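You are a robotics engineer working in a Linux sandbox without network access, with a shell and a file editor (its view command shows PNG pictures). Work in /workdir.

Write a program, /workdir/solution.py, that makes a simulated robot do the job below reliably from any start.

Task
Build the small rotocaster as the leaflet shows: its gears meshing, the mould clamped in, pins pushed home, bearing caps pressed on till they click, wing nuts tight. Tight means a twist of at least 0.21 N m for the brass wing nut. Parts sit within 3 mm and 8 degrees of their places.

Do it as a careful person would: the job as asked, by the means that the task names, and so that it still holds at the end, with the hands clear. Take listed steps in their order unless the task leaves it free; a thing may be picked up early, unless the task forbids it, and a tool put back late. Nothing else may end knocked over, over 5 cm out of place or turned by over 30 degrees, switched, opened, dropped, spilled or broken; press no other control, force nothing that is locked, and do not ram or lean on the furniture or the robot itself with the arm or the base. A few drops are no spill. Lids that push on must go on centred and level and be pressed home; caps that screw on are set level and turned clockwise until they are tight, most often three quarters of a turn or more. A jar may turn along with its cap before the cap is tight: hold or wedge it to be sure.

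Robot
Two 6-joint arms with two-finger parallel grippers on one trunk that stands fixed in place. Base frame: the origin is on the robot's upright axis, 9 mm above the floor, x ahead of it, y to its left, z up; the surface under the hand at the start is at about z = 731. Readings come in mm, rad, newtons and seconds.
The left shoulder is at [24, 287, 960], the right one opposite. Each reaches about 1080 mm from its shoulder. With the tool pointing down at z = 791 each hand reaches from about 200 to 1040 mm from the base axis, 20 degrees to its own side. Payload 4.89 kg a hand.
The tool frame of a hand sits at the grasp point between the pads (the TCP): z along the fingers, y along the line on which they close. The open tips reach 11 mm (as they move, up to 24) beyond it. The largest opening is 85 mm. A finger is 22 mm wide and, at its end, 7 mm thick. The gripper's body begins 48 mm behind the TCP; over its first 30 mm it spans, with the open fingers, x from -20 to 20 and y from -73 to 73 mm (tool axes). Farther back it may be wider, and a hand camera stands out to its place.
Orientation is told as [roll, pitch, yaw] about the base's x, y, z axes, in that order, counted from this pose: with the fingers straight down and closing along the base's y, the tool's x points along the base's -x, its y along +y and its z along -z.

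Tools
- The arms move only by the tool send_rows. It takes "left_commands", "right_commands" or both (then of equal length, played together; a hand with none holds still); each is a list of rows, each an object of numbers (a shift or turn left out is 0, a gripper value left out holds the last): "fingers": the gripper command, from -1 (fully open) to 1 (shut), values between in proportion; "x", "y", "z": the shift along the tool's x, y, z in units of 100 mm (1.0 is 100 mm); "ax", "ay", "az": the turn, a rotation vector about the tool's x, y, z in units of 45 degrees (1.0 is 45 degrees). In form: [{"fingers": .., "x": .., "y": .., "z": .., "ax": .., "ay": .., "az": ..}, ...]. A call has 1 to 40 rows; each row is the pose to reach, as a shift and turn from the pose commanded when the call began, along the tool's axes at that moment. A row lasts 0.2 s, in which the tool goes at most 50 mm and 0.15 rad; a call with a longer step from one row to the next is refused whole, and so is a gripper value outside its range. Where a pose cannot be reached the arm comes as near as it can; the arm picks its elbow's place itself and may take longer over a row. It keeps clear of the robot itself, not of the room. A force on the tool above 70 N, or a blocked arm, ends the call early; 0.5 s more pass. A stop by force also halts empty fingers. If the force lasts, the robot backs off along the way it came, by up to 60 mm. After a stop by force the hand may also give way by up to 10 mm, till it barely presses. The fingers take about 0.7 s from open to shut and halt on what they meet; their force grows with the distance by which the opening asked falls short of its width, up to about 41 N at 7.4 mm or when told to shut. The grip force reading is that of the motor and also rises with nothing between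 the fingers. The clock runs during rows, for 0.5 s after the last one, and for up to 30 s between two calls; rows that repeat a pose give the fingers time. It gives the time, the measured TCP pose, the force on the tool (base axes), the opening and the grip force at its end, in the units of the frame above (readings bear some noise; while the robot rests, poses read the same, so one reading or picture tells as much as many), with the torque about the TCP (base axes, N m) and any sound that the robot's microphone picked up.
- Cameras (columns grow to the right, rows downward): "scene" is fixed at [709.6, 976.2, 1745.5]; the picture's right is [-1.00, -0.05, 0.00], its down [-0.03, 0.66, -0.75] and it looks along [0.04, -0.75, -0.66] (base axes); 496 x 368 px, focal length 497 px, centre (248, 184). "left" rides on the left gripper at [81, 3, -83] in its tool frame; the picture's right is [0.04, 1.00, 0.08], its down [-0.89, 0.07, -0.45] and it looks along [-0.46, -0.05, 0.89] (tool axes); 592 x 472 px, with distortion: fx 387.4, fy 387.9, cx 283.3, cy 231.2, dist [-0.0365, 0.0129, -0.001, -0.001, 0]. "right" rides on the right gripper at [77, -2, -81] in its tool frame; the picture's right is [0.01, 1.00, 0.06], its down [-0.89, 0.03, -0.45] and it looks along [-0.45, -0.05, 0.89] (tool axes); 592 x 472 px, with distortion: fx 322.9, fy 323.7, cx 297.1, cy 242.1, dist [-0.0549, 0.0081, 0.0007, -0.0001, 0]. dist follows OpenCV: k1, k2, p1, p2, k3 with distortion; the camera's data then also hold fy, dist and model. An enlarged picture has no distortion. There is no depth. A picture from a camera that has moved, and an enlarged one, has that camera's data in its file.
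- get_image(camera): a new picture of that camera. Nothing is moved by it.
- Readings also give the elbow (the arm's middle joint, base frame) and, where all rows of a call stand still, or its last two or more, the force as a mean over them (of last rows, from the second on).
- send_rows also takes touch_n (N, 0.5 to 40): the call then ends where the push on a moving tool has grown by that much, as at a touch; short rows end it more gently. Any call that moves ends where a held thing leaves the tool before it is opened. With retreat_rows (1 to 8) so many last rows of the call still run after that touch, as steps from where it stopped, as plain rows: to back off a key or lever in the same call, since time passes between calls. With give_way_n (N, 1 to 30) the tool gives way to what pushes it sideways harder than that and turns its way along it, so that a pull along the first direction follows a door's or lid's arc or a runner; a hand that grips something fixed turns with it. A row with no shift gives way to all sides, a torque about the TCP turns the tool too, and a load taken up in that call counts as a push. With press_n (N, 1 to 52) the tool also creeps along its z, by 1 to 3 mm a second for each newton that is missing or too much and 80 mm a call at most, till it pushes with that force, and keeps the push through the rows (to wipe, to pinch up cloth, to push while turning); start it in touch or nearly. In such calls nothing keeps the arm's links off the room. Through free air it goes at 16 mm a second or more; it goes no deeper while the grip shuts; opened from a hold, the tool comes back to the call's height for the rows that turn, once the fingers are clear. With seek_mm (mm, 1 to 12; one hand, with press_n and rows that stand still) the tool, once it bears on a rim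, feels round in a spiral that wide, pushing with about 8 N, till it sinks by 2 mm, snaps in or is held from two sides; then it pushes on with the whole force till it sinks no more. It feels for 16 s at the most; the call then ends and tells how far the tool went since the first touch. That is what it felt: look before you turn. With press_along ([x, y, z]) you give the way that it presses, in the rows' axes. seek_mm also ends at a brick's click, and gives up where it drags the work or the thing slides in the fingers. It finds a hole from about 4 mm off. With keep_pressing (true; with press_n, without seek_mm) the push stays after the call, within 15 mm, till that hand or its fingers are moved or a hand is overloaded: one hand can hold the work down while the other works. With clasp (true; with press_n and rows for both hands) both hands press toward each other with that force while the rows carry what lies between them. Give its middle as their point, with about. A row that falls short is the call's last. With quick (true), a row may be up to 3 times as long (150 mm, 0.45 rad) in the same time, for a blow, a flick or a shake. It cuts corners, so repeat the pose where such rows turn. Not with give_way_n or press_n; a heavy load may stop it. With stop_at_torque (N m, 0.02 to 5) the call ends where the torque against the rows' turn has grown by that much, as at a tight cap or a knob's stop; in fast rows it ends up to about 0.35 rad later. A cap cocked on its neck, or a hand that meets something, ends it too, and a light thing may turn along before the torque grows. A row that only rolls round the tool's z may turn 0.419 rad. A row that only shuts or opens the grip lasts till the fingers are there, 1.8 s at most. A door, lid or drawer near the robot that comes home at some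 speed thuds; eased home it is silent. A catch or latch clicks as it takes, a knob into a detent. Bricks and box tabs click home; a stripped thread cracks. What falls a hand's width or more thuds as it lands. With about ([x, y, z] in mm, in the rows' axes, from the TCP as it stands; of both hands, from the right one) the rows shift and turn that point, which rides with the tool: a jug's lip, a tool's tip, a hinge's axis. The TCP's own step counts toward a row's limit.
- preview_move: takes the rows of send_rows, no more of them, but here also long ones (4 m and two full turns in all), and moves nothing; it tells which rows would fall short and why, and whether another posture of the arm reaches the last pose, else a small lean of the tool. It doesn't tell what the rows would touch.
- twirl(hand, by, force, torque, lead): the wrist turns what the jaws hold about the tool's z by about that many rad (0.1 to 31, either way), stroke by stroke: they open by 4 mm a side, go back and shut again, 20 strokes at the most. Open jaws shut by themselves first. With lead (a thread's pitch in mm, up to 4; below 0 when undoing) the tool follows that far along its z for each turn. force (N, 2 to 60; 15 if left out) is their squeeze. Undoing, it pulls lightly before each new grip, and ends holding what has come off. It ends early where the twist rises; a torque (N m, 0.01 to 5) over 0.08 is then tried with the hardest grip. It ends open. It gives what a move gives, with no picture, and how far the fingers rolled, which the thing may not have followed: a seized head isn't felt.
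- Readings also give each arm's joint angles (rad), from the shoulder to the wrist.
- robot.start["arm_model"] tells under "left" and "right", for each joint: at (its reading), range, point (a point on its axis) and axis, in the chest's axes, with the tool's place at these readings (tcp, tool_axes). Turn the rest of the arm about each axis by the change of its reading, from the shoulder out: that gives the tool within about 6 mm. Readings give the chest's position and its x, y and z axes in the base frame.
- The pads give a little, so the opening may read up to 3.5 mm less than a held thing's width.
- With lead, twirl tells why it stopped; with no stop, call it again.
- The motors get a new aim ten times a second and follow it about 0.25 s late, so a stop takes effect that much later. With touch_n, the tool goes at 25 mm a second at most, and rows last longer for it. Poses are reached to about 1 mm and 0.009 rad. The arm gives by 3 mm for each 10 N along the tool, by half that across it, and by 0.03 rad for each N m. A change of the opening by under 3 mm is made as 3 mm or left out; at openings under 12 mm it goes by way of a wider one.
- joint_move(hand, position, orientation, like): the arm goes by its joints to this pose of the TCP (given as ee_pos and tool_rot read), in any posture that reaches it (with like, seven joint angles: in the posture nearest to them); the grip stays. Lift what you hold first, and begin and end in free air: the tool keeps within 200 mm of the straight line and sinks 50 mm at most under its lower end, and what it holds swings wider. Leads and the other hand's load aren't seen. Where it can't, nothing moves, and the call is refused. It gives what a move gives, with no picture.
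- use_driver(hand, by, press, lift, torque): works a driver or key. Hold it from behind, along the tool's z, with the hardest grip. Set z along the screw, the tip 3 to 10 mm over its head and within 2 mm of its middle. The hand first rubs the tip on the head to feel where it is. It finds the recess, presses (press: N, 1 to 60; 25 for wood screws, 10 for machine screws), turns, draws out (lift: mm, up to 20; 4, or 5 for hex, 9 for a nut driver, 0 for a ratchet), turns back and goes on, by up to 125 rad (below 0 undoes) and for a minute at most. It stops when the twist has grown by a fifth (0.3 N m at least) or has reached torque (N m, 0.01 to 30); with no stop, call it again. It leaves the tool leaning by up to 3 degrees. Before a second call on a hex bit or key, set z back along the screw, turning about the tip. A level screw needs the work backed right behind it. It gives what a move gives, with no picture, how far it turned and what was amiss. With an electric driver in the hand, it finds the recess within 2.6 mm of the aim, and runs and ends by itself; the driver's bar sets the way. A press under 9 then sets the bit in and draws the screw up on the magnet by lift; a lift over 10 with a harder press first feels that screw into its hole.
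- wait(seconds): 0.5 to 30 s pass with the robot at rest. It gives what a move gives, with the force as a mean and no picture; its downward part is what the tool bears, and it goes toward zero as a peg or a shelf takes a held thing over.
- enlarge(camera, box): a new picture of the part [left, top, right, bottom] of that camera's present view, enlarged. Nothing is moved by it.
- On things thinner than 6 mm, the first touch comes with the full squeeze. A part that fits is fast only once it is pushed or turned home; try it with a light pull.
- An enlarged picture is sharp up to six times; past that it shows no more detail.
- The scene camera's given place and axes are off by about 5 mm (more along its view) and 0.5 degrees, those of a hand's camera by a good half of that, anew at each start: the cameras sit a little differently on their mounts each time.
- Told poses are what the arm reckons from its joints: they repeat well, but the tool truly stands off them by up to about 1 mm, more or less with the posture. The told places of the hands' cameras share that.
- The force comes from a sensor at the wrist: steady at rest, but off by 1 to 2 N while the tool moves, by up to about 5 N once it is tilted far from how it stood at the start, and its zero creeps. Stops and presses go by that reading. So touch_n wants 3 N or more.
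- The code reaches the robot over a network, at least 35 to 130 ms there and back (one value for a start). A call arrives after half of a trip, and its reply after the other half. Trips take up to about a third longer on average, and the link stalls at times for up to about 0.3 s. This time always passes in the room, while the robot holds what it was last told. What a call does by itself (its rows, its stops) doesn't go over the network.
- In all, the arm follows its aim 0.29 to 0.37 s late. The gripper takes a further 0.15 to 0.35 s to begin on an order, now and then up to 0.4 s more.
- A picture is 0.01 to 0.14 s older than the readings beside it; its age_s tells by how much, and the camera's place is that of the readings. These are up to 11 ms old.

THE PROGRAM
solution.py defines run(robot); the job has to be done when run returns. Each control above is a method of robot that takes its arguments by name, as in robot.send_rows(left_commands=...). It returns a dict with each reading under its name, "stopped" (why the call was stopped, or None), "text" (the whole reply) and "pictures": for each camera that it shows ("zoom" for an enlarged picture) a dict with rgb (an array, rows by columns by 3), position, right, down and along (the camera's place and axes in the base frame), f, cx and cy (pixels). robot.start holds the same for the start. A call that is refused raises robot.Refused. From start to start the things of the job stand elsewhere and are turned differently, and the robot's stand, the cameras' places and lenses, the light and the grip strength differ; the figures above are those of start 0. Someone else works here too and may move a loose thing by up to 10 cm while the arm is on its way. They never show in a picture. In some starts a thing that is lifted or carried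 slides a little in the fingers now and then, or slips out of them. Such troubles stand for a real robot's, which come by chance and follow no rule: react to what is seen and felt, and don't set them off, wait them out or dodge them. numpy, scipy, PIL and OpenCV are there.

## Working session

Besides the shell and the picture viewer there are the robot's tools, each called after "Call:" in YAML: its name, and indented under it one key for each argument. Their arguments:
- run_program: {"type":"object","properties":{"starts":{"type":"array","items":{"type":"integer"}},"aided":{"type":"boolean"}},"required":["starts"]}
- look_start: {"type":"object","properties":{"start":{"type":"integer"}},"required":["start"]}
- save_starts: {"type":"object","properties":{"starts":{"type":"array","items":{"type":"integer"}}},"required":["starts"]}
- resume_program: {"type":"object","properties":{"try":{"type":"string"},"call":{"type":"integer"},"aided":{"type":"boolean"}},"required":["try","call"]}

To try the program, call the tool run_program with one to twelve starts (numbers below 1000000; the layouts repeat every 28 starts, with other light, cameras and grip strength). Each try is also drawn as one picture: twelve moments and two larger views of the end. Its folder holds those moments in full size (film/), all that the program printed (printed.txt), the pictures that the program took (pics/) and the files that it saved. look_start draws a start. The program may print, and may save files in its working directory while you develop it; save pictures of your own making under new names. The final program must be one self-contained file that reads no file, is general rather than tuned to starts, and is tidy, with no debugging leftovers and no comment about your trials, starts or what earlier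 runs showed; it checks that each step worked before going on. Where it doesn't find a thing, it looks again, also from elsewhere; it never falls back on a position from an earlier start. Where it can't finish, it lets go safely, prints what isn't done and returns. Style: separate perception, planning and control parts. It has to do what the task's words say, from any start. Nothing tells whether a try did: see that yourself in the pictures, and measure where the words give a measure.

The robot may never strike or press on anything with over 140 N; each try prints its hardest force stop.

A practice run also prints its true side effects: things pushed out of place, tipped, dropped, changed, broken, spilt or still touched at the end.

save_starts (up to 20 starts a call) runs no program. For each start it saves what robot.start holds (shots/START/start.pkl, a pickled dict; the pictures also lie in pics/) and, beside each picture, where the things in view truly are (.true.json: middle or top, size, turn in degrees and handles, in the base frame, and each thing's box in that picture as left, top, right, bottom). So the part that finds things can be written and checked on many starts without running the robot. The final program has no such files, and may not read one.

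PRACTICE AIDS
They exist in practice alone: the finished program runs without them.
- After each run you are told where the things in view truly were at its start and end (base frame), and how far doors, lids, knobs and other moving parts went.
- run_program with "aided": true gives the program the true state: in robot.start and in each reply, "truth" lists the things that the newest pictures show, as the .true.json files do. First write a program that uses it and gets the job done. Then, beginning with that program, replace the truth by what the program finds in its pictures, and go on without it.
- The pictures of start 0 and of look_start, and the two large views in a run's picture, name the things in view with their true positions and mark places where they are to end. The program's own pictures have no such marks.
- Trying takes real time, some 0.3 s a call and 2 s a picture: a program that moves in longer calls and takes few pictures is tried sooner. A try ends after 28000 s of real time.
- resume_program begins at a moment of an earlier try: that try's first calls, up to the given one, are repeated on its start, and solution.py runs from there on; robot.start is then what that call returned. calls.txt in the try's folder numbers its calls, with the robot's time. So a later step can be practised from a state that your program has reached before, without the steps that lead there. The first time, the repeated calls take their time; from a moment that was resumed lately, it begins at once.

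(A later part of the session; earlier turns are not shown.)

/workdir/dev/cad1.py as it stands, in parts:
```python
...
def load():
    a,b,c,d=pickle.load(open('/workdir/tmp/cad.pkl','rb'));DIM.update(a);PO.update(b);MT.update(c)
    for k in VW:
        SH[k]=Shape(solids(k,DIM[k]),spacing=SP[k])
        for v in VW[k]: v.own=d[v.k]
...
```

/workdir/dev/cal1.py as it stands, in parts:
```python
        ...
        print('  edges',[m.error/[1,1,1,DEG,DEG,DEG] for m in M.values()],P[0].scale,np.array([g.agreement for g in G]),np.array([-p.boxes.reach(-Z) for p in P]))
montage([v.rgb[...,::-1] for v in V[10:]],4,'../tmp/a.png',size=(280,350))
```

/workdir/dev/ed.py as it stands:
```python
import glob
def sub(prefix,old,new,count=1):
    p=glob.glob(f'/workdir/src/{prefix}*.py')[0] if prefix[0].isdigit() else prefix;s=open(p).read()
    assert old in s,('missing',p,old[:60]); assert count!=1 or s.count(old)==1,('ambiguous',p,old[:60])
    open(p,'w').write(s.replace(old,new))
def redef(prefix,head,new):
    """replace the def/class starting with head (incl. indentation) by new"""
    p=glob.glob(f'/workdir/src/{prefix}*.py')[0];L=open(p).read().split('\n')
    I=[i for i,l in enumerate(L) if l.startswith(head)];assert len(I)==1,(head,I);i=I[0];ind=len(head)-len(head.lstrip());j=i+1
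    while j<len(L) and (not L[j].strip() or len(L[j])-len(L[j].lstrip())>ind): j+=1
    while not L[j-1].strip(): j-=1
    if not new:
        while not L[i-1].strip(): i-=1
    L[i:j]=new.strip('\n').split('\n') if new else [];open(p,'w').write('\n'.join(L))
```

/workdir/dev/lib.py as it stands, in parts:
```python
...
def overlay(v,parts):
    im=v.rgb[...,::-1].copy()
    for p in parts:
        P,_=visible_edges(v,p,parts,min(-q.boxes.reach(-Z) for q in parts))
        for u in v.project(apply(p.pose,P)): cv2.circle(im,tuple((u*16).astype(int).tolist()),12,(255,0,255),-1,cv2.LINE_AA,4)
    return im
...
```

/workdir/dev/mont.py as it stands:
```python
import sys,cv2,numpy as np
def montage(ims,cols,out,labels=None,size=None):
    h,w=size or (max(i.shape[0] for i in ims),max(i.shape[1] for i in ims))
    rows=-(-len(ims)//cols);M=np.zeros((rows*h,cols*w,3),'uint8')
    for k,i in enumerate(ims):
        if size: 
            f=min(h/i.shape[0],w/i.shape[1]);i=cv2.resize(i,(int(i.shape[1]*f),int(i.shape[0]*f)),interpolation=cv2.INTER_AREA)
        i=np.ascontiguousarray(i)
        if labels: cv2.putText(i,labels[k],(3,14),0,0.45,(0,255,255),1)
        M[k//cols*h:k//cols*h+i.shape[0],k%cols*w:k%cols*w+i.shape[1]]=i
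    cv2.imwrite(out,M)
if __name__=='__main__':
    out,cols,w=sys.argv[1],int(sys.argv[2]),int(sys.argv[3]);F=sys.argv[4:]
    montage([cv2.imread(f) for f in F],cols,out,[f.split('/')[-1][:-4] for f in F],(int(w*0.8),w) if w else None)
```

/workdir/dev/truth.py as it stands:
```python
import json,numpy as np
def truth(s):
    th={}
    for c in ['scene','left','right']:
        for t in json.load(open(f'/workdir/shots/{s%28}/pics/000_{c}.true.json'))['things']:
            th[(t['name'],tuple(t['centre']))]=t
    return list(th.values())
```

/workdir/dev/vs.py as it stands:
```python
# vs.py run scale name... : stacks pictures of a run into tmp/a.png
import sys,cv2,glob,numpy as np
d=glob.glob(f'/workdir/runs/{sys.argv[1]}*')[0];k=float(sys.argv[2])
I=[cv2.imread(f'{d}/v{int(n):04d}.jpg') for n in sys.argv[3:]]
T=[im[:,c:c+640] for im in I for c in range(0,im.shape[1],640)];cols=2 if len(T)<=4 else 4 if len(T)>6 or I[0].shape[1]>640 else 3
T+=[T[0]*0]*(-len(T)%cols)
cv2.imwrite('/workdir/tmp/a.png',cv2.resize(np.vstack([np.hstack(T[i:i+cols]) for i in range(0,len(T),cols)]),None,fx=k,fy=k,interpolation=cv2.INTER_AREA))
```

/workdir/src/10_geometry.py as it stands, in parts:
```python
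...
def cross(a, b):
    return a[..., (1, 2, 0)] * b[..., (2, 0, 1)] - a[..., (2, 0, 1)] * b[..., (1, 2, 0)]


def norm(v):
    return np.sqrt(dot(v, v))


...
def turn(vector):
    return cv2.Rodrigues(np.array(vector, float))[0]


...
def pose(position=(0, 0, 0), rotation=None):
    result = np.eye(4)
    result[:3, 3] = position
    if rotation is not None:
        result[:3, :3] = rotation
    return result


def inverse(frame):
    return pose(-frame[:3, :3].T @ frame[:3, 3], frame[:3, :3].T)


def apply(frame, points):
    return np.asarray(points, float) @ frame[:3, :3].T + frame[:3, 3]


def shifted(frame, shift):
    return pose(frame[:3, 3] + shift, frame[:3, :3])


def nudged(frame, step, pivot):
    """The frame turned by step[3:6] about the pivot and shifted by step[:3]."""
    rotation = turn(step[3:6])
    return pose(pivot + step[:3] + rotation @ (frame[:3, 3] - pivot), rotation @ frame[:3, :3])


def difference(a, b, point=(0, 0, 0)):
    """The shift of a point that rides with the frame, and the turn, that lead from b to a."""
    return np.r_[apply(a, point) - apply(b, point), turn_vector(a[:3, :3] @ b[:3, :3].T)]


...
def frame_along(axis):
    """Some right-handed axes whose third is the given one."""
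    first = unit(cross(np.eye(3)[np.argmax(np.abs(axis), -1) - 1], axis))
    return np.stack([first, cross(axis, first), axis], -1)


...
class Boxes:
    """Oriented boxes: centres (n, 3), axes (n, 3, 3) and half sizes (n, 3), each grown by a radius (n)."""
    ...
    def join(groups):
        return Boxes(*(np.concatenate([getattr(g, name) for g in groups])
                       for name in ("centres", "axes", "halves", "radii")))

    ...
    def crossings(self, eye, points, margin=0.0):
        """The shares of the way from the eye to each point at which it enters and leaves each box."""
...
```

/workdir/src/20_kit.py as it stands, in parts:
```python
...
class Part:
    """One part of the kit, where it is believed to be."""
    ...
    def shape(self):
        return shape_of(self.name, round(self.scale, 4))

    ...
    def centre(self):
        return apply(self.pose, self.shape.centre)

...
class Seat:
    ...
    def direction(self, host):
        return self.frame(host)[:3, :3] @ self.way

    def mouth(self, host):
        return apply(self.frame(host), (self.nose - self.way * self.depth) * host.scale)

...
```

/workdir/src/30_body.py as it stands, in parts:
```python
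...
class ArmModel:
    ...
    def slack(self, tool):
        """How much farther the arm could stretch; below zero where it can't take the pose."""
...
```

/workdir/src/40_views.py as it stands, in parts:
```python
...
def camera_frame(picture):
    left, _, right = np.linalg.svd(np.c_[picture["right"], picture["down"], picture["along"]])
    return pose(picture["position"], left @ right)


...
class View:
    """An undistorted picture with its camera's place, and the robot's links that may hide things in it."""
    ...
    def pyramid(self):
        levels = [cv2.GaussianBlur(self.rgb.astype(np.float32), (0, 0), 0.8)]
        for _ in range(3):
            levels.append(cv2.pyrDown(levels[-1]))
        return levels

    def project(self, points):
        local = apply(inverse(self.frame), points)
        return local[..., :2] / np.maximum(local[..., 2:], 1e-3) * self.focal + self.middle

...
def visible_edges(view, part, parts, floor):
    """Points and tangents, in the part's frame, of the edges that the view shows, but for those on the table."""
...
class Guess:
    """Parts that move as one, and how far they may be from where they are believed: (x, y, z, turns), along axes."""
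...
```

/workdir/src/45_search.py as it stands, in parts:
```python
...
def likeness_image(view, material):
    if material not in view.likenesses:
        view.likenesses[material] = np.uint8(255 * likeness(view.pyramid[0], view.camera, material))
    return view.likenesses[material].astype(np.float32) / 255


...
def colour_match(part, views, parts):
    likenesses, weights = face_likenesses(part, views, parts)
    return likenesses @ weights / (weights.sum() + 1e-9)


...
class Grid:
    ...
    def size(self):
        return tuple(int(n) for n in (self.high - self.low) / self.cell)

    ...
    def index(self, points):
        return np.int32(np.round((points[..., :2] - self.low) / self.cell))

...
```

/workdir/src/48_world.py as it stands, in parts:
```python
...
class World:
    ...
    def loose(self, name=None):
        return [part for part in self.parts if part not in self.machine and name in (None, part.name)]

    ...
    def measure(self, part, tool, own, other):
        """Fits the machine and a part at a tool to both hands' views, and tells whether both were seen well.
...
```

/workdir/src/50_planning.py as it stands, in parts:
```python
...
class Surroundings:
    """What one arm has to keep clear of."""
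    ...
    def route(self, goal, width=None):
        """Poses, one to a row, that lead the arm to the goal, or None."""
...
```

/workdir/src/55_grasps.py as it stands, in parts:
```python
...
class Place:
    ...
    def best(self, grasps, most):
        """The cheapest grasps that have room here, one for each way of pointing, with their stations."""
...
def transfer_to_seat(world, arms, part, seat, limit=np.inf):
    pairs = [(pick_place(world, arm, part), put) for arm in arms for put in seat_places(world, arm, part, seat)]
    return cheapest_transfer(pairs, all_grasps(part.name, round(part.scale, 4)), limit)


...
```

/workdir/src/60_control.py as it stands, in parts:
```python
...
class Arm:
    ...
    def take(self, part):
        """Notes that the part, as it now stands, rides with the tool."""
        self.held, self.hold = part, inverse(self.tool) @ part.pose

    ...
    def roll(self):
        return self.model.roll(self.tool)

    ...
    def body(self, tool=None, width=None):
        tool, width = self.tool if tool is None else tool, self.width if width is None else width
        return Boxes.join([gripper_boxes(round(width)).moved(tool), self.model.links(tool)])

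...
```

```bash
cd /workdir && python3 dev/vs.py 022_start20 0.9 230 243 && sed -n '228,243p' runs/022_start20/calls.txt | tr '\n' ';'
```

```text
228 388.5 s send_rows;229 388.6 s enlarge;230 388.7 s enlarge;231 393.7 s send_rows;232 395.8 s send_rows;233 397.6 s send_rows;234 399.0 s send_rows;235 400.1 s send_rows;236 401.1 s send_rows;237 402.2 s send_rows;238 403.7 s send_rows;239 405.2 s send_rows;240 406.2 s send_rows;241 411.1 s send_rows;242 411.2 s enlarge;243 411.3 s enlarge;
```

View /workdir/tmp/a.png

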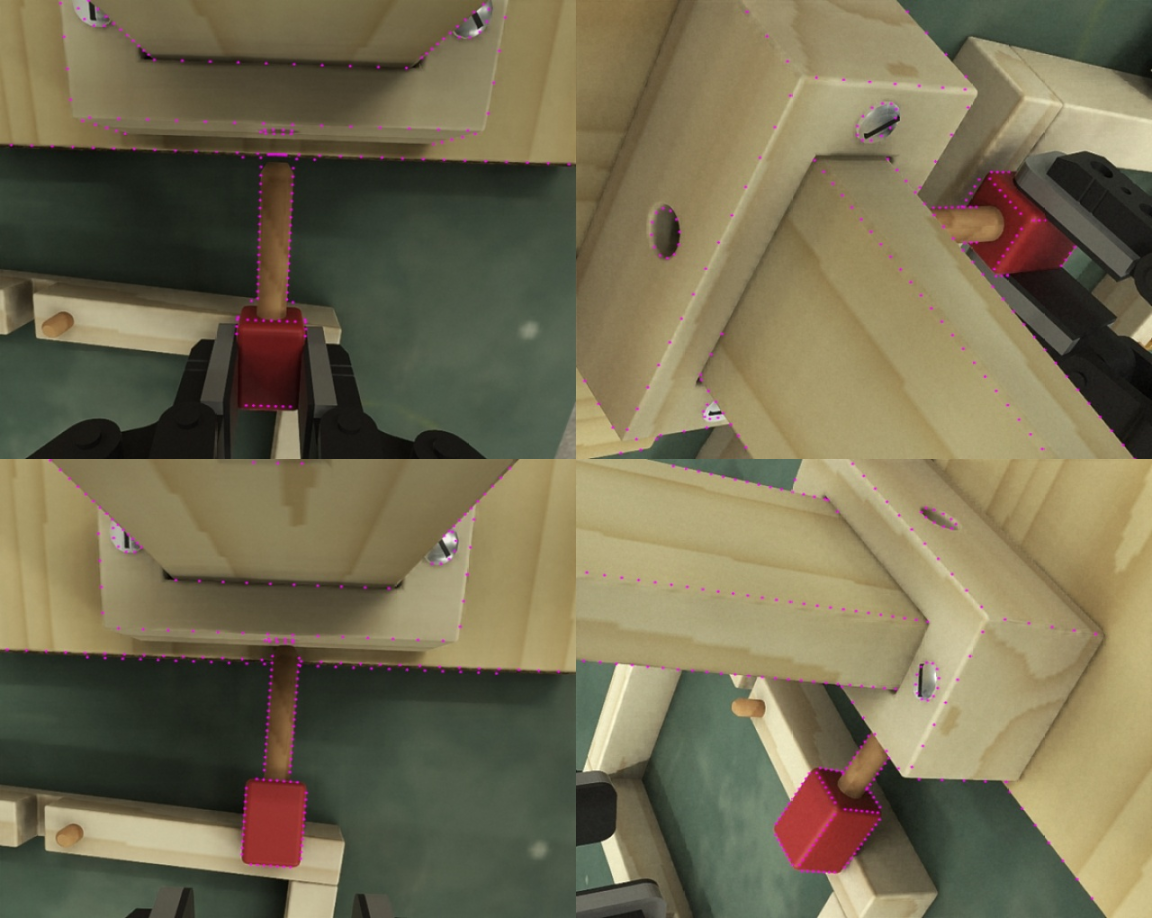

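```bash
cd /workdir/dev && export OMP_NUM_THREADS=1 OPENBLAS_NUM_THREADS=1 && cat > t1.py <<'E'
import lib
from lib import *
job,n=pickle.load(open('../runs/022_start1/ck10.pkl','rb'));w=job.world
seat=SEATS[9];p=w.loose('inner frame')[0]
t=transfer_to_seat(w,job.arms,p,seat,7)
print(p.centre,w.floor,t.arm.hand,t.grasp.points,t.grasp.frames,t.pick.tool,t.put.tool,sep='\n')
arm=t.arm;arm.tool=arm.aim=t.pick.tool;arm.width=14;arm.take(p);arm.tool=arm.aim=shifted(t.pick.tool,30*Z)
R=Surroundings(w,arm).route(shifted(t.put.tool,41*Z));print(len(R))
for k,r in enumerate(R):
    if k%3==0 or k>28: print(k+1,r[:3,3]-w.floor*Z,round(arm.model.roll(r),2),apply(r@arm.hold,p.shape.centre)-w.floor*Z)
E
python3 t1.py; cd ..; python3 dev/mont.py tmp/a.png 3 420 runs/022_start1/pics/{390,391,393}_zoom.png $(ls runs/022_start1/pics/*png | awk -F/ '{split($4,a,"_"); if (a[1]>393 && a[1]<412) print}' | head -3)
```

```text
[ 681.31 -243.78  769.76]
736.1627010702637
left
[-59.29   0.    18.82]
[[  0.     1.     0.   -59.29]
 [  1.     0.    -0.     0.  ]
 [ -0.     0.    -1.    42.81]
 [  0.     0.     0.     1.  ]]
[[   0.33    0.95   -0.    621.26]
 [   0.95   -0.33   -0.   -236.05]
 [  -0.     -0.     -1.    778.97]
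 [   0.      0.      0.      1.  ]]
[[ -0.99  -0.14  -0.   756.58]
 [ -0.14   0.99  -0.   -34.65]
 [  0.     0.    -1.   889.52]
 [  0.     0.     0.     1.  ]]
31
1 [ 613.46 -226.93  115.2 ] 1.19 [ 673.52 -234.53  105.99]
4 [ 590.07 -199.57  242.39] 1.19 [ 650.18 -206.75  233.17]
7 [ 566.67 -172.21  369.57] 1.19 [ 626.83 -178.92  360.35]
10 [ 560.15 -144.06  454.36] 1.09 [ 620.67 -142.73  445.14]
13 [ 587.37 -114.3   454.36] 0.76 [643.03 -90.48 445.13]
16 [614.6  -84.55 454.36] 0.43 [657.36 -41.69 445.13]
19 [641.83 -54.79 454.36] 0.1 [665.55   0.9  445.13]
22 [669.06 -25.04 454.36] -0.23 [670.38  35.48 445.14]
25 [696.29   4.71 454.36] -0.56 [675.08  61.41 445.15]
28 [726.44 -14.97 324.36] -0.56 [705.68  41.9  315.15]
30 [746.53 -28.09 237.69] -0.56 [726.06  28.89 228.48]
31 [756.58 -34.65 194.36] -0.56 [736.25  22.37 185.15]
```

View /workdir/tmp/a.png

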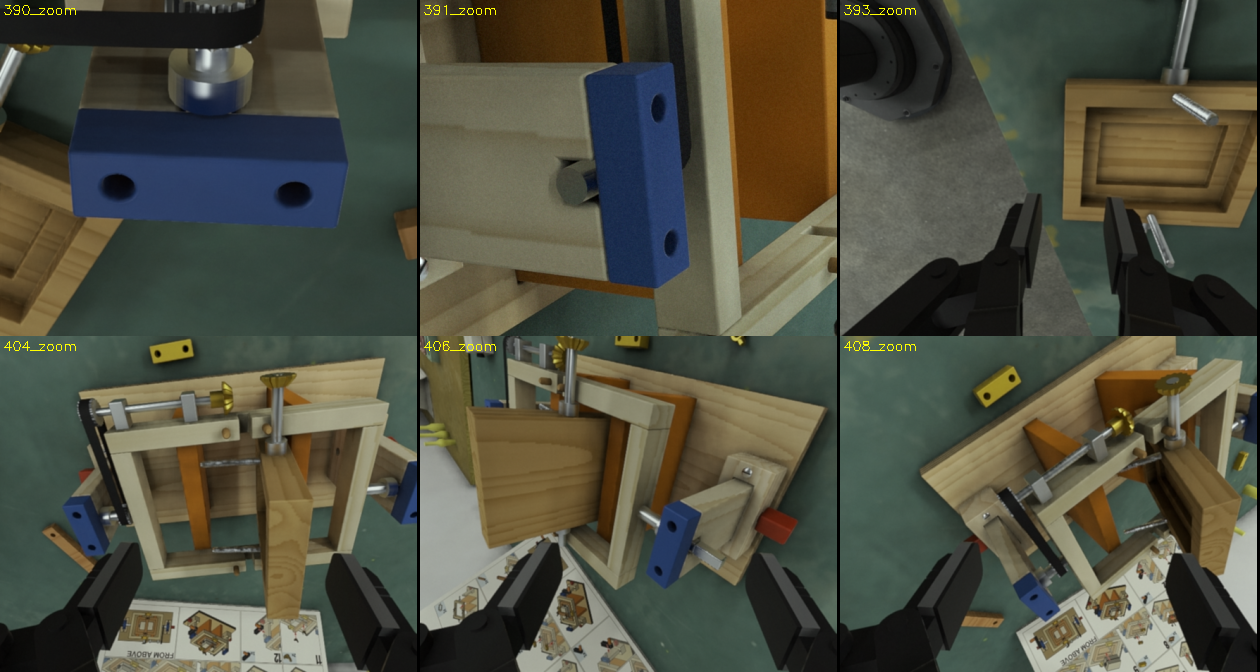

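```bash
cd /workdir; cut -c1-130 runs/022_start13/printed.txt | grep -v found | head -32; echo; cut -c1-130 runs/022_start12/printed.txt | grep -E '^\[(12[0-9]|13[0-9]|49[0-9]|5[0-9][0-9]|6[0-5][0-9]|660)\]' | grep -v found
```

```text
== ck0 call 33 t 37 real 77
[35] confirm long cap 0.96 v0035
[38] grip long cap right 0.13 0.89
[45] confirm long cap 0.97 v0045
[47] confirm short cap 0.78 v0047
[50] grip short cap right -0.27 0.84
[57] confirm short cap 0.75 v0057
[59] confirm short cap 0.53 v0059
[62] grip short cap right -0.27 1.24
[69] confirm short cap 0.7 v0069
[71] confirm base 0.85 v0071
[74] grip base right 0.1 0.0
[78] confirm base 0.75 v0078
== ck1 call 78 t 145 real 140
[80] confirm upright 0.83 v0080
[83] grip upright right 0.13 0.19
[85] stopped in row 18 (right hand): the held thing left the tool; the comm 
[85] setback the upright has slipped out of the fingers
[85] dropped upright [800.64  59.23 129.03]
[101] confirm upright 0.83 v0101
[104] grip upright right 0.13 0.56
[109] measure 83 u87 b83 v0109
[109] line up [ 0.43 -0.23 12.81] [-0.17  0.13  0.84]
[113] measure 83 u79 b82 v0113
[113] line up [ 0.3   0.12 -0.49] [ 0.2  -0.21 -0.18]
[114] in [0.32 0.15 0.34]
[118] measure 82 u88 b81 v0118
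[118] seated True [-0.52 -0.46 -0.25] [ 0.06  0.61 -0.66]
== ck2 call 118 t 220 real 188
[120] confirm upright 0.21 v0120
[120] setback the upright isn't where it was
[139] setback there is no grip that takes the upright to its seat

[122] grip base right 0.1 0.01
[126] confirm base 0.25 v0126
[126] setback the base isn't where it was
[134] confirm base 0.84 v0134
[137] grip base left 0.1 0.0
[490] confirm clamp bar 0.97 v0490
[493] grip clamp bar right -20.72 1.18
[495] setback the fingers didn't close properly on the clamp bar
[502] confirm clamp bar 0.97 v0502
[505] grip clamp bar right 0.18 1.18
[510] measure 93 c97 b82 u91 o95 l91 l96 i93 s95 s96 m83 v0510
[510] line up [-0.55  0.08 14.26] [-0.23  0.18  0.16]
[513] measure 92 c96 b92 u88 u81 o93 l97 i97 s91 s96 m78 v0513
[513] line up [ 0.23  0.11 -0.28] [-0.57 -0.08  0.15]
[514] in [0.24 0.54 0.02]
[518] measure 93 c95 b71 u81 o96 l97 i94 s98 s96 m83 v0518
[518] seated True [ 0.1  -0.6  -0.06] [-0.02  0.9   0.17]
[520] confirm wing nut 0.77 v0520
[523] grip wing nut left -0.29 1.83
[529] measure 87 w91 o90 l91 i84 s97 m89 c95 v0529
[529] line up [ 1.38 -0.71 14.19] [2.3  0.37 0.3 ]
[536] measure 89 w90 o94 l92 i91 s96 m79 c95 v0536
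[536] line up [-0.11 -0.11 -0.12] [ 0.15 -0.12 -0.5 ]
[537] in [-0.24  0.07  7.13]
[633] twists [0.05 0.05 0.05 0.04 0.14 0.13 0.1  0.09 0.08 0.07 0.07 0.06 0.08 0.13 0.27 0.44]
[638] measure 72 w66 o89 l89 i79 s95 m81 c37 v0638
[638] seated True [-0.77  1.7   0.11] [ 1.66  5.49 -0.  ]
[640] confirm wing nut 0.65 v0640
[643] grip wing nut right -0.29 1.83
[649] measure 57 w89 o90 i70 s88 m73 c19 v0649
[649] line up [-0.93 -0.18 15.62] [ 0.53 -1.17  0.08]
[660] measure 59 w87 o85 i66 s87 m66 c19 v0660
[660] setback the wing nut has slid too far in the fingers
```

```bash
cd /workdir && python3 dev/vs.py 022_start12 0.62 638 660 490 126 && python3 dev/mont.py tmp/b.png 3 400 runs/022_start13/pics/{108,111,113}_zoom.png && python3 -c "
import cv2,numpy as np
a=cv2.imread('tmp/a.png');b=cv2.imread('tmp/b.png');w=max(a.shape[1],b.shape[1])
cv2.imwrite('tmp/a.png',np.vstack([np.pad(i,((0,0),(0,w-i.shape[1]),(0,0))) for i in (a,b)]))"
```

```text
(no output)
```

View /workdir/tmp/a.png

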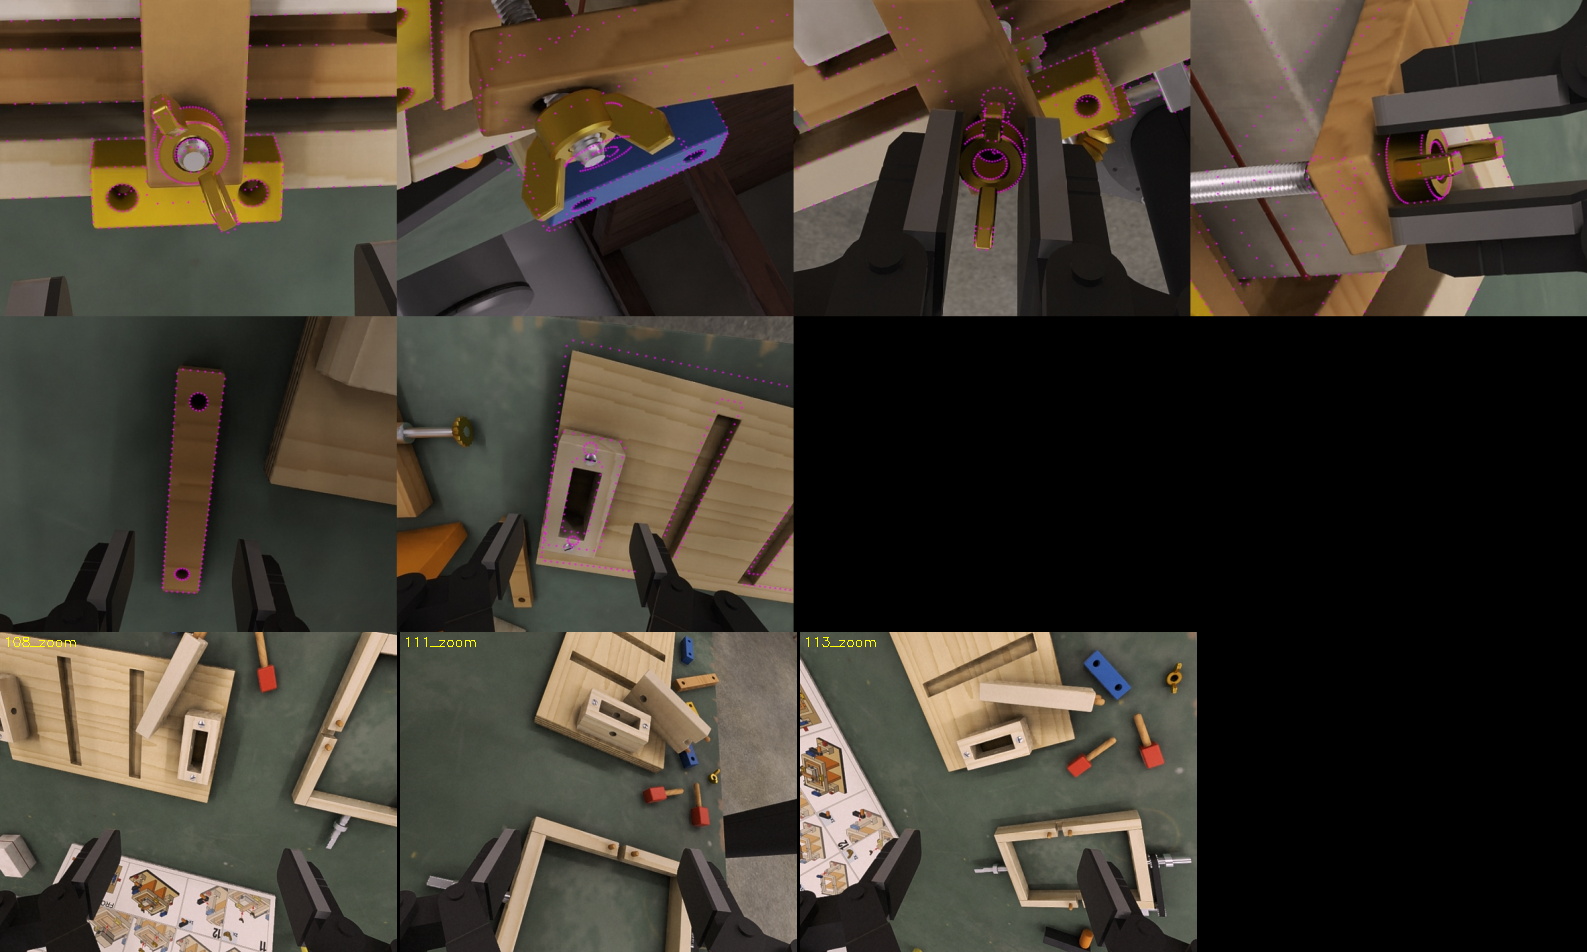

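```bash
cd /workdir/dev && export OMP_NUM_THREADS=1 OPENBLAS_NUM_THREADS=1 && cat > t1.py <<'E'
import lib
from lib import *
job,n=pickle.load(open('../runs/022_start13/ck1.pkl','rb'));w=job.world
seat=SEATS[0]
t=min(filter(None,[transfer_to_seat(w,job.arms,p,seat,7) for p in w.loose('upright')]),key=lambda t:t.cost);p=t.part
print(p.centre,w.floor,t.arm.hand,t.grasp.points,t.grasp.widths)
arm=t.arm;arm.tool=arm.aim=t.pick.tool;arm.width=t.grasp.widths;arm.take(p);arm.tool=arm.aim=shifted(t.pick.tool,30*Z)
R=Surroundings(w,arm).route(shifted(t.put.tool,54*Z));print(len(R))
for k,r in enumerate(R):
    if k%2==1: print(k+1,r[:3,3]-w.floor*Z,round(arm.model.roll(r),2),apply(r@arm.hold,p.shape.centre)-w.floor*Z)
E
python3 t1.py; sed -n '537,634p' ../runs/022_start12/calls.txt | awk '{printf "%.1f ", $2-p; p=$2}'
```

```text
[ 918.57 -264.02  807.74] 748.8583717959864 right [ 0.    0.   93.34] 52.2704
17
2 [ 909.41 -241.94  173.58] 0.39 [ 910.17 -242.64  129.96]
4 [ 893.95 -199.18  173.58] 0.18 [ 893.64 -199.95  129.96]
6 [ 878.49 -156.42  173.58] -0.03 [ 877.49 -157.28  129.97]
8 [ 863.04 -113.66  173.58] -0.24 [ 861.73 -114.54  129.98]
10 [847.58 -70.9  173.58] -0.45 [846.31 -71.63 129.97]
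12 [832.12 -28.14 173.58] -0.66 [831.19 -28.47 129.96]
14 [816.67  14.62 173.58] -0.87 [816.3   15.   129.95]
16 [801.21  57.38 173.58] -1.08 [801.54  58.82 129.97]
950.1 3.1 0.9 8.1 1.7 1.3 1.1 2.4 1.7 3.3 1.7 2.3 1.7 3.8 2.4 2.4 1.6 2.9 1.8 2.3 1.7 4.1 1.5 2.3 1.7 4.1 1.7 2.3 1.7 4.6 2.4 2.3 1.7 3.3 1.5 2.3 1.5 3.7 1.5 2.3 1.7 2.9 1.7 2.3 1.5 3.3 1.6 2.2 2.0 5.0 2.6 2.3 1.7 4.2 2.6 2.3 1.7 3.3 1.5 2.3 1.7 4.6 2.6 2.3 1.7 3.1 1.7 2.4 1.7 4.5 1.5 2.3 1.5 5.0 2.6 2.3 1.5 3.2 1.7 2.3 1.7 1.1 1.1 1.2 1.0 1.2 1.1 1.1 1.1 1.1 1.1 1.1 1.1 1.1 1.1 1.1 1.1 1.5 
```

```bash
cd /workdir/dev && export OMP_NUM_THREADS=1 OPENBLAS_NUM_THREADS=1 && cat > t1.py <<'E'
import lib
from lib import *
job,n=pickle.load(open('../runs/022_start20/ck3.pkl','rb'))
w,part,tool,own,other=pickle.load(open('../runs/022_start20/d0212.pkl','rb'))
L,R=job.arms;L.tool=L.aim=tool;L.width=18;L.take(part)
seat=SEATS[2];f=seat.mouth(w.base);print('focus',f,'floor',w.floor,'tool',tool[:3,3],tool[:3,2],'eye',L.eye,'other',other.eye)
S=Surroundings(w,R)
spins=np.array([turn(k*np.pi/6*Z)@turn(0.25*Y) for k in range(12)])
for e in (10,18,33,50):
  for d in (260,370):
    row=''
    for a in range(100,300,20):
        o=np.array([np.cos(a*DEG)*np.cos(e*DEG),np.sin(a*DEG)*np.cos(e*DEG),np.sin(e*DEG)]);best=(-999,-999)
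        for s in spins:
            Rm=frame_along(-o)@s;t=pose(f+d*o-Rm@R.mount[:3,3],Rm)
            if R.model.slack(t)>10: best=max(best,(max(-998,S.gap(t)),Surroundings(w,R,with_other=False).gap(t)))
        row+=f' {a}:{best[0]:.0f}/{best[1]:.0f}'
    print(e,d,row)
for k in (212,217,223,230):
    w,part,tool,own,other=pickle.load(open(f'../runs/022_start20/d{k:04d}.pkl','rb'));h0=inverse(tool)@part.pose
    if k==212: H=h0
    w.measure(part,tool,own,other);d=difference(part.pose,tool@H,(-40,0,0));print(d[:3],d[3:]/DEG)
E
python3 t1.py
```

```text
focus [754.78  74.47 779.31] floor 736.3021723021882 tool [744.1 152.6 797. ] [ 0.03 -0.17 -0.98] eye [750.09  93.91 893.18] other [ 643.39 -121.13  924.67]
10 260  100:-999/-999 120:-999/-999 140:-999/-999 160:18/18 180:18/18 200:18/18 220:18/18 240:18/18 260:18/18 280:4/4
10 370  100:-999/-999 120:-999/-999 140:-999/-999 160:18/18 180:18/18 200:18/18 220:18/18 240:18/18 260:-999/-999 280:-6/-6
18 260  100:-999/-999 120:-45/18 140:14/18 160:18/18 180:18/18 200:18/18 220:18/18 240:18/18 260:18/18 280:18/18
18 370  100:-999/-999 120:-999/-999 140:18/18 160:18/18 180:18/18 200:18/18 220:18/18 240:18/18 260:18/18 280:15/15
33 260  100:-999/-999 120:-16/18 140:18/18 160:18/18 180:18/18 200:18/18 220:18/18 240:18/18 260:18/18 280:18/18
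33 370  100:-999/-999 120:-20/18 140:15/18 160:18/18 180:18/18 200:18/18 220:18/18 240:18/18 260:18/18 280:18/18
50 260  100:-92/18 120:-55/18 140:-49/18 160:4/18 180:18/18 200:18/18 220:18/18 240:18/18 260:18/18 280:18/18
50 370  100:-999/-999 120:-59/18 140:-15/18 160:18/18 180:18/18 200:18/18 220:18/18 240:18/18 260:18/18 280:18/18
[0] measure 78 p86 b91 u54
[0.29 0.07 0.61] [ 0.05 -0.17 -0.21]
[0] measure 80 p86 b87 u75
[ 0.2   0.31 -1.36] [1.75 1.41 0.16]
[0] measure 83 p79 b90 u70
[ 0.53 -0.39 -1.06] [1.57 1.21 0.14]
[0] measure 81 p79 b88 u68
[ 0.69 -1.05 -0.53] [1.84 0.67 0.1 ]
```

```bash
cd /workdir/dev && export OMP_NUM_THREADS=1 OPENBLAS_NUM_THREADS=1 && cat > t1.py <<'E'
import lib
from lib import *
w,part,tool,own,other=pickle.load(open(f'../runs/022_start20/d0230.pkl','rb'))
p0=part.pose;w.measure(part,tool,own,other);V=[own,other];known=[p for p in w.parts if p is not part];out=[]
for ang in (-.3,-.2,-.1,0,.1,.2):
  for dz in (-3,0,3):
    t=part.at(nudged(p0,np.r_[tool[:3,:3]@(0,0,dz),ang*tool[:3,1]],apply(tool,15*Z)))
    g=Guess([t],(6,1,6,.02,.2,.02),tool[:3,:3]);fit([g],V,known,np.geomspace(3,0.6,12),w.floor)
    d=difference(t.pose,p0,(-40,0,0));out.append((g.agreement,g.sought,colour_match(t,V,known),d[:3],d[3:]/DEG,t))
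out.sort(key=lambda e:-e[0])
for o in out[::2]: print(*[np.round(x,2) for x in o[:5]])
ims=[overlay(v,[p,*w.machine]) for p in (out[0][5],part) for v in V]
print(own.size,other.size)
def crop(im,v):
    u=v.project(part.corners);a=np.clip(u.min(0)-20,0,None).astype(int);b=(u.max(0)+20).astype(int);return im[a[1]:b[1],a[0]:b[0]]
montage([crop(im,v) for im,v in zip(ims,V*2)],4,'../tmp/a.png',None,(520,380))
E
python3 t1.py
```

```text
[0] measure 81 p79 b88 u68
0.87 122 0.85 [-0.21  1.23  1.18] [-1.66 -0.29 -0.13]
0.81 122 0.85 [-0.21  1.3   1.7 ] [-2.22 -0.42 -0.13]
0.79 115 0.83 [ 0.09 -0.7  -0.02] [ 0.31 -0.09 -0.01]
0.78 115 0.83 [ 0.09 -0.69  0.01] [ 0.27 -0.09 -0.01]
0.75 111 0.84 [ 0.06  1.14 -4.45] [5.5  0.72 0.29]
0.65 124 0.8 [ 0.01 -0.69  1.73] [-2.44 -0.46 -0.21]
0.62 110 0.86 [-0.35  1.1  -4.47] [ 3.68  0.43 -0.31]
0.58 109 0.83 [ -0.51   1.09 -10.18] [ 9.52  1.24 -0.42]
0.52 109 0.76 [  0.66   1.06 -14.52] [9.74 1.12 0.48]
[592 476] [592 476]
```

View /workdir/tmp/a.png

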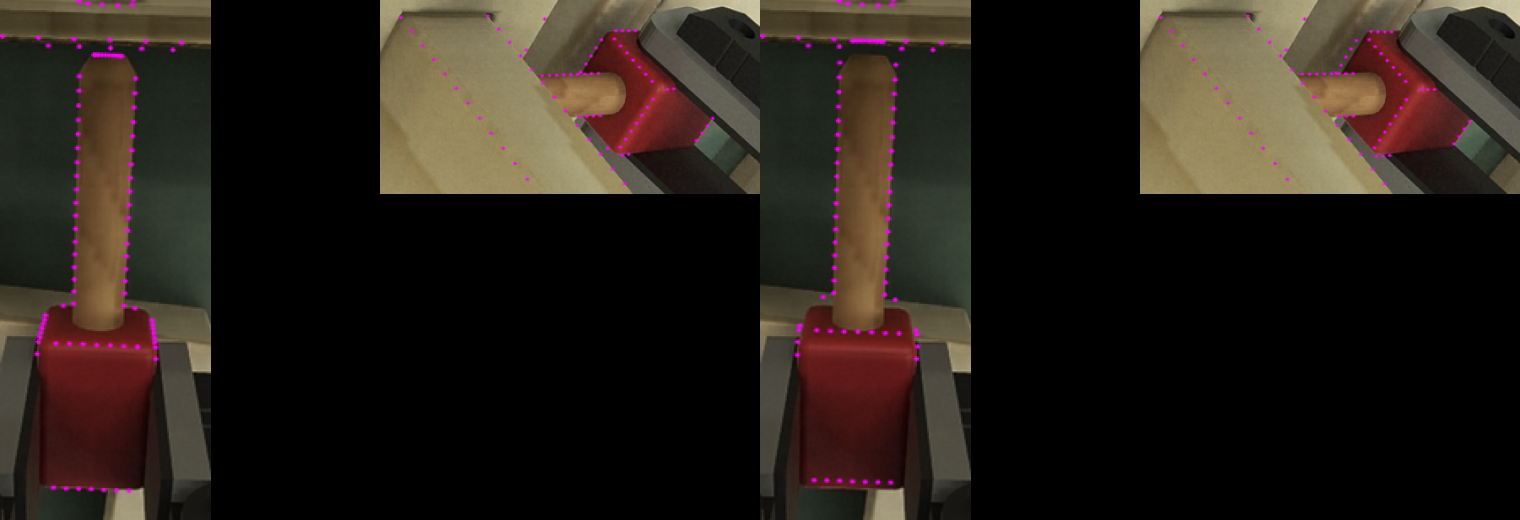

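```bash
cd /workdir && cat runs/022_start13/pics/108_zoom.json | tr -d ' \n' | cut -c1-500; echo; cat dev/sv.py dev/truth.py; cat > src/46_strays.py <<'E'
# ======================================================================================================================
# Perception: finding a part that has fallen, however it lies
# ======================================================================================================================

DIRECTIONS = 8


class Clues:
    """What a view shows that the known parts don't explain: patches of colour, and edges of each direction."""

    def __init__(self, view, parts, floor):
        self.view = view
        self.depth, self.expected = self._render(parts)
        self.distances = self._edge_distances(parts, floor)

    def _render(self, parts):
        """For each pixel, the depth and the material's number of what is known to be there."""
        view, names = self.view, list(TINTS)
        boxes = Boxes.join([*(part.boxes for part in parts), view.screens])
        materials = [names.index(solid.material) for part in parts for solid in part.shape.solids if solid.material]
        materials = np.array(materials + [names.index("black")] * len(view.screens.radii))
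        pixels = np.stack(np.meshgrid(*(np.arange(1, count, 3) for count in view.size)), -1)
        hits = []
        for rays in np.array_split(view.rays(pixels.reshape(-1, 2)), 60):
            near, far, _, _ = boxes.crossings(view.eye, view.eye + rays, 1.0)
            near = np.where((near < far) & (near > 0), near, np.inf)
            hits.append(np.c_[near.min(1), np.where(near.min(1) < np.inf, materials[near.argmin(1)], -1)])
        hits = np.float32(np.concatenate(hits)).reshape(pixels.shape)
        depth, expected = cv2.split(cv2.resize(hits, view.size.tolist(), interpolation=cv2.INTER_NEAREST_EXACT))
        return np.pad(depth[1:-1, 1:-1], 1), expected

    def _edge_distances(self, parts, floor):
        """For each direction and pixel, how far the nearest unexplained edge is."""
        view = self.view
        edges = cv2.Canny(np.uint8(view.pyramid[0]), 18, 40, L2gradient=True)
        explained = np.zeros_like(edges)
        for part in parts:
            points, tangents = visible_edges(view, part, parts, floor - 10)
            ends = np.stack([points + side * 0.6 * part.shape.spacing * tangents for side in SIDES], 1)
            cv2.polylines(explained, list(np.int32(view.project(apply(part.pose, ends)).round())), False, 1, 3)
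        across, down = (cv2.Sobel(view.pyramid[0], -1, *order) for order in ((1, 0), (0, 1)))
        doubled = np.arctan2(-2 * dot(across, down), dot(down, down) - dot(across, across))
        free = (edges > 0) & (explained == 0)
        return np.array([cv2.distanceTransform(np.uint8(~free | (np.cos(doubled - angle) < 0.75)), cv2.DIST_L2, 3)
                         for angle in np.arange(DIRECTIONS) * 2 * np.pi / DIRECTIONS])

    @cached_property
    def colours(self):
        """For each material and pixel, how much it speaks for (up to 1) or against a new thing of that material."""
        images = []
        for number, material in enumerate(TINTS):
            known = cv2.dilate(np.uint8(self.expected == number), np.ones((5, 5)))
            images.append(np.minimum(2.5 * likeness_image(self.view, material) - 0.8, np.where(known, 0.1, 1)))
        return np.float32(images)

    def _cells(self, local):
        """The rows and columns of points given in the camera's axes (3, ...), and whether they are in open view."""
        pixels = local[:2] * (self.view.focal / np.maximum(local[2], 1))
        column, row = (np.clip(pixels[k] + float(self.view.middle[k] + 0.5), 0, int(self.view.size[k]) - 1).astype(int)
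                       for k in range(2))
        return row, column, local[2] < self.depth[row, column] + 4

    def promise(self, points, material):
        """How well points could lie on a new thing of the material."""
        row, column, seen = self._cells(apply(inverse(self.view.frame), points).T)
        colour = self.colours[list(TINTS).index(material), row, column]
        return np.where(seen, np.maximum(colour, 0) * (1 + 3 * (self.distances[:, row, column].min(0) < 3)), 0.05)

    def support(self, frames, faces, edges, slack):
        """How much the view speaks for a shape at each of many poses, with its edges off by some mm at the most."""
        frames = np.float32(inverse(self.view.frame) @ frames)
        rows, eyes = frames[:, :3].transpose(1, 0, 2), -np.einsum("nij,ni->nj", frames[:, :3, :3], frames[:, :3, 3])
        sight = eyes / norm(eyes)[:, None]

        points, normals, materials = faces
        row, column, seen = self._cells(rows[..., :3] @ points.T + rows[..., 3:])
        by_colour = np.mean(seen * np.maximum(sight @ normals.T, 0) * self.colours[materials, row, column], 1)

        points, first, second = np.split(edges, 3, axis=1)
        local, along = rows[..., :3] @ points.T + rows[..., 3:], rows[..., :3] @ cross(first, second).T
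        row, column, seen = self._cells(local)
        angles = np.arctan2(*(along[k] * local[2] - along[2] * local[k] for k in (1, 0)))
        distances = self.distances[np.rint(angles * (DIRECTIONS / np.pi)).astype(int) % DIRECTIONS, row, column]
        nearness = np.maximum(1 - distances / (1.5 + float(slack * self.view.focal) / np.maximum(local[2], 1)), 0)
        seen &= np.maximum(sight @ first.T, sight @ second.T) > 0
        return 4 * by_colour + 2 * np.mean(seen * (nearness - 0.25), 1)


def likely_poses(blank, clues, area, floor):
    """Poses of any attitude that the clues speak for, the best first: drawn at random, then bettered in turns."""
    dice, shape = np.random.default_rng(0), blank.shape
    points, normals, materials = shape.faces
    numbers = np.array([list(TINTS).index(material) for material in materials])

    def support(frames, samples, slack):
        frames[:, 2, 3] += np.maximum(floor - frames[:, 2, 3] - (frames[:, 2, :3] @ shape.edges[::5, :3].T).min(1), 0)
        face, edge = (np.linspace(0, len(rows) - 1, samples).astype(int) for rows in (points, shape.edges))
        faces, edges = (np.float32(points[face]), np.float32(normals[face]), numbers[face]), shape.edges[edge, :9]
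        return np.concatenate([sum(clue.support(some, faces, np.float32(edges), slack) for clue in clues)
                               for some in np.array_split(frames, len(frames) // 1000 + 1)]) / len(clues)

    spots = np.c_[dice.uniform(*area, (10 ** 6, 2)), floor + 230 * dice.random(10 ** 6) ** 1.5]
    promise = np.prod([clue.promise(spots, shape.material) for clue in clues], 0) + 1e-12
    frames = np.tile(np.eye(4), (40000, 1, 1))
    frames[:, :3, :3] = Rotation.random(len(frames), dice).as_matrix()
    frames[::2, :3, :3] = (Rotation.from_rotvec(np.outer(dice.uniform(0, 2 * np.pi, len(frames) // 2), Z))
                           * Rotation.create_group("O")[dice.integers(24, size=len(frames) // 2)]).as_matrix()
    touches = dice.choice(points[materials == shape.material], len(frames))
    frames[:, :3, 3] = dice.choice(spots, len(frames), p=promise / promise.sum()) - dot(frames[:, :3, :3], touches[:, None])
    scores = support(frames, 32, shape.radius / 6)
    for count, spread in zip(np.geomspace(300, 24, 14).astype(int), np.geomspace(0.25, 0.025, 14)):
        kept = frames[np.argsort(-scores)[:count]]
        steps = dice.normal(0, spread, (count, 30, 6)) * np.linspace(0, 1, 30)[:, None]
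        trials = np.repeat(kept[:, None], 30, 1)
        trials[..., :3, :3] = Rotation.from_rotvec(steps[..., 3:].reshape(-1, 3)).as_matrix().reshape(count, 30, 3, 3) @ kept[:, None, :3, :3]
        trials[..., :3, 3] += 0.6 * shape.radius * steps[..., :3] + (kept[:, None] - trials)[..., :3, :3] @ shape.centre
        scores = support(trials.reshape(-1, 4, 4), 80, shape.radius * spread / 1.5).reshape(count, 30)
        frames, scores = trials[np.arange(count), scores.argmax(1)], scores.max(1)
    return [(scores[k], frames[k]) for k in np.argsort(-scores)]


def fitted_freely(part, views, known, floor):
    """A copy of the part, fitted to the views in all six ways, with the quality of that fit: (quality, part)."""
    part = part.at(part.pose)
    guess = Guess([part], (8, 8, 8, 0.2, 0.2, 0.2))
    fit([guess], views, known, np.geomspace(np.clip(part.shape.radius / 12, 3, 10), 1.2, 9), floor)
    return guess.agreement * colour_match(part, views, known), part
E
cat > dev/st1.py <<'E'
import lib
from lib import *
def load_views(run,nums,job):
    V=[]
    for n in nums:
        j=json.load(open(f'../runs/{run}/pics/{n}_zoom.json'));j['rgb']=cv2.imread(f'../runs/{run}/pics/{n}_zoom.png')[...,::-1].copy()
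        arm=min(job.arms,key=lambda a:abs(a.lens.focal-j['f']));tool=camera_frame(j)@inverse(arm.mount)
        V.append(View(j,arm.camera,arm.body(tool,85)))
    return V
def test(w,name,V,at):
    t0=time.time();C=[Clues(v,w.parts,w.floor) for v in V];t1=time.time()
    b=Part(name,w.scale,np.eye(4));P=likely_poses(b,C,(np.array(at)-260,np.array(at)+260),w.floor);t2=time.time()
    F=[(s,*fitted_freely(b.at(f),V,w.parts,w.floor)) for s,f in P[:12]]
    print(name,round(t1-t0,1),round(t2-t1,1),round(time.time()-t2,1),' '.join(f'{s:.2f}/{q:.2f}' for s,q,p in F))
    return max(F,key=lambda e:e[1])[2]
if __name__=='__main__':
  ims=[]
  for run,ck,name,nums,at in [('022_start13',1,'upright',['108','111','113'],(800,59)),('022_start1',10,'inner frame',['404','406','408'],(735,22))]:
    job,n=pickle.load(open(f'../runs/{run}/ck{ck}.pkl','rb'));w=job.world
    w.parts.remove(min(w.loose(name),key=lambda p:norm(p.centre[:2]-(918,-264))));V=load_views(run,nums,job)
    p=test(w,name,V,at);print(p.centre);ims+=[overlay(v,[p]) for v in V]
  montage(ims,3,'../tmp/a.png',None,(340,425))
E
cd dev && export OMP_NUM_THREADS=1 OPENBLAS_NUM_THREADS=1 && python3 st1.py
```

```text
{"position":[693.5,97.9,1058.9],"right":[-0.0223,0.9794,-0.2004],"down":[0.863,0.12,0.4907],"along":[0.5046,-0.162,-0.848],"f":366.4,"cx":279.3,"cy":227.1,"age_s":0.037}

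from lib import *
NAME={'caster base':'base','caster upright':'upright','locking pin':'pin','loading rest':'rest','outer frame':'outer frame','inner frame':'inner frame','trial mould':'mould','clamp bar':'clamp bar','caster crank':'crank','long bearing cap':'long cap','short bearing cap':'short cap','brass wing nut':'wing nut'}
STARTS=[0,1,2,4,5,9,11,13,14,16,19,23]
def tool_of(r,h): return pose(r[h+'_ee_pos'],Rotation.from_euler('xyz',r[h+'_tool_rot']).as_matrix()@np.diag([-1.,1,-1]))
def survey(s):
    S=pickle.load(open(glob.glob(f'/workdir/runs/*_start{s}/survey.pkl')[-1],'rb'));M={h:Camera() for h in HANDS}
    V=[View(p,M[p['hand']],Boxes.join([gripper_boxes(85).moved(tool_of(p['read'],h)) for h in HANDS])) for p in S]
    for v,p in zip(V,S): v.hand=p['hand']
    return V,M
def true_parts(s):
    T=truth(s);sc=[t['size'][0]/340 for t in T if t['name']=='caster base'][0];P=[]
    for t in T:
        if t['name'] not in NAME: continue
        p=Part(NAME[t['name']],sc,np.eye(4));R=turn(Z*t['yaw']*DEG);p.pose=pose(t['centre']-R@p.shape.centre,R);P.append(p)
    return P
def draw(v,parts,others=None,floor=None,r=10,up=1):
    im=cv2.resize(v.rgb[...,::-1],None,fx=up,fy=up,interpolation=cv2.INTER_CUBIC)
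    for p in parts:
        P,_=visible_edges(v,p,others or parts,floor)
        for u in (v.project(apply(p.pose,P))+.5)*up-.5: cv2.circle(im,tuple((u*16).astype(int).tolist()),r,(255,0,255),-1,cv2.LINE_AA,4)
    return im
STARTS=[0,2,3,6,11,12,14,16,20,22,25,27]
def survey(s):
    S=pickle.load(open(sorted(glob.glob(f'/workdir/runs/*_start{s}/views.pkl'))[-1],'rb'));M={h:Camera() for h in HANDS};V=[]
    for d in S:
        v=View.__new__(View);v.__dict__.update(d);v.camera=M[v.hand];v.screens=Boxes(**v.screens);V.append(v)
    return V,M
import json,numpy as np
def truth(s):
    th={}
    for c in ['scene','left','right']:
        for t in json.load(open(f'/workdir/shots/{s%28}/pics/000_{c}.true.json'))['things']:
            th[(t['name'],tuple(t['centre']))]=t
    return list(th.values())
upright 0.6 1.9 0.1 1.27/0.00 1.27/0.00 1.26/0.00 1.26/0.00 1.25/0.00 1.25/0.00 1.22/0.00 1.22/0.00 1.19/0.00 1.15/0.00 1.15/0.00 1.14/0.00
[ 558.64  -98.41 1062.29]
inner frame 0.5 1.9 0.7 0.73/0.17 0.72/0.18 0.70/0.16 0.70/0.15 0.69/0.16 0.68/0.14 0.67/0.13 0.66/0.14 0.66/0.16 0.63/0.16 0.63/0.28 0.62/0.21
[760.16  19.61 873.22]
```

```bash
cd /workdir/dev && export OMP_NUM_THREADS=1 OPENBLAS_NUM_THREADS=1 && python3 - <<'E'
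from ed import *
sub('46','return row, column, local[2] < self.depth[row, column] + 4','return row, column, (local[2] > 50) & (local[2] < self.depth[row, column] + 4)')
sub('/workdir/dev/st1.py',"    return max(F,key=lambda e:e[1])[2]","""    k=list(TINTS).index(b.shape.material);test.ims=[]
    for c in C:
        im=np.uint8(np.clip(c.colours[k]*110+100,0,255))[...,None].repeat(3,2);im[c.distances.min(0)==0]=(0,0,255);test.ims.append(im)
    return max(F,key=lambda e:e[1])[2]""")
sub('/workdir/dev/st1.py',"ims+=[overlay(v,[p]) for v in V]","ims+=[overlay(v,[p]) for v in V]+test.ims")
sub('/workdir/dev/st1.py',"(340,425)","(280,350)")
E
python3 st1.py
```

```text
upright 0.5 1.6 0.3 0.78/0.27 0.76/0.28 0.73/0.76 0.68/0.20 0.65/0.30 0.64/0.29 0.63/0.19 0.63/0.61 0.63/0.20 0.62/0.19 0.62/0.22 0.62/0.25
[730.89  27.12 791.36]
inner frame 0.5 1.9 0.6 0.75/0.16 0.71/0.18 0.71/0.20 0.70/0.13 0.69/0.17 0.69/0.17 0.68/0.12 0.67/0.15 0.67/0.19 0.67/0.14 0.66/0.16 0.66/0.15
[760.07  25.3  865.45]
```

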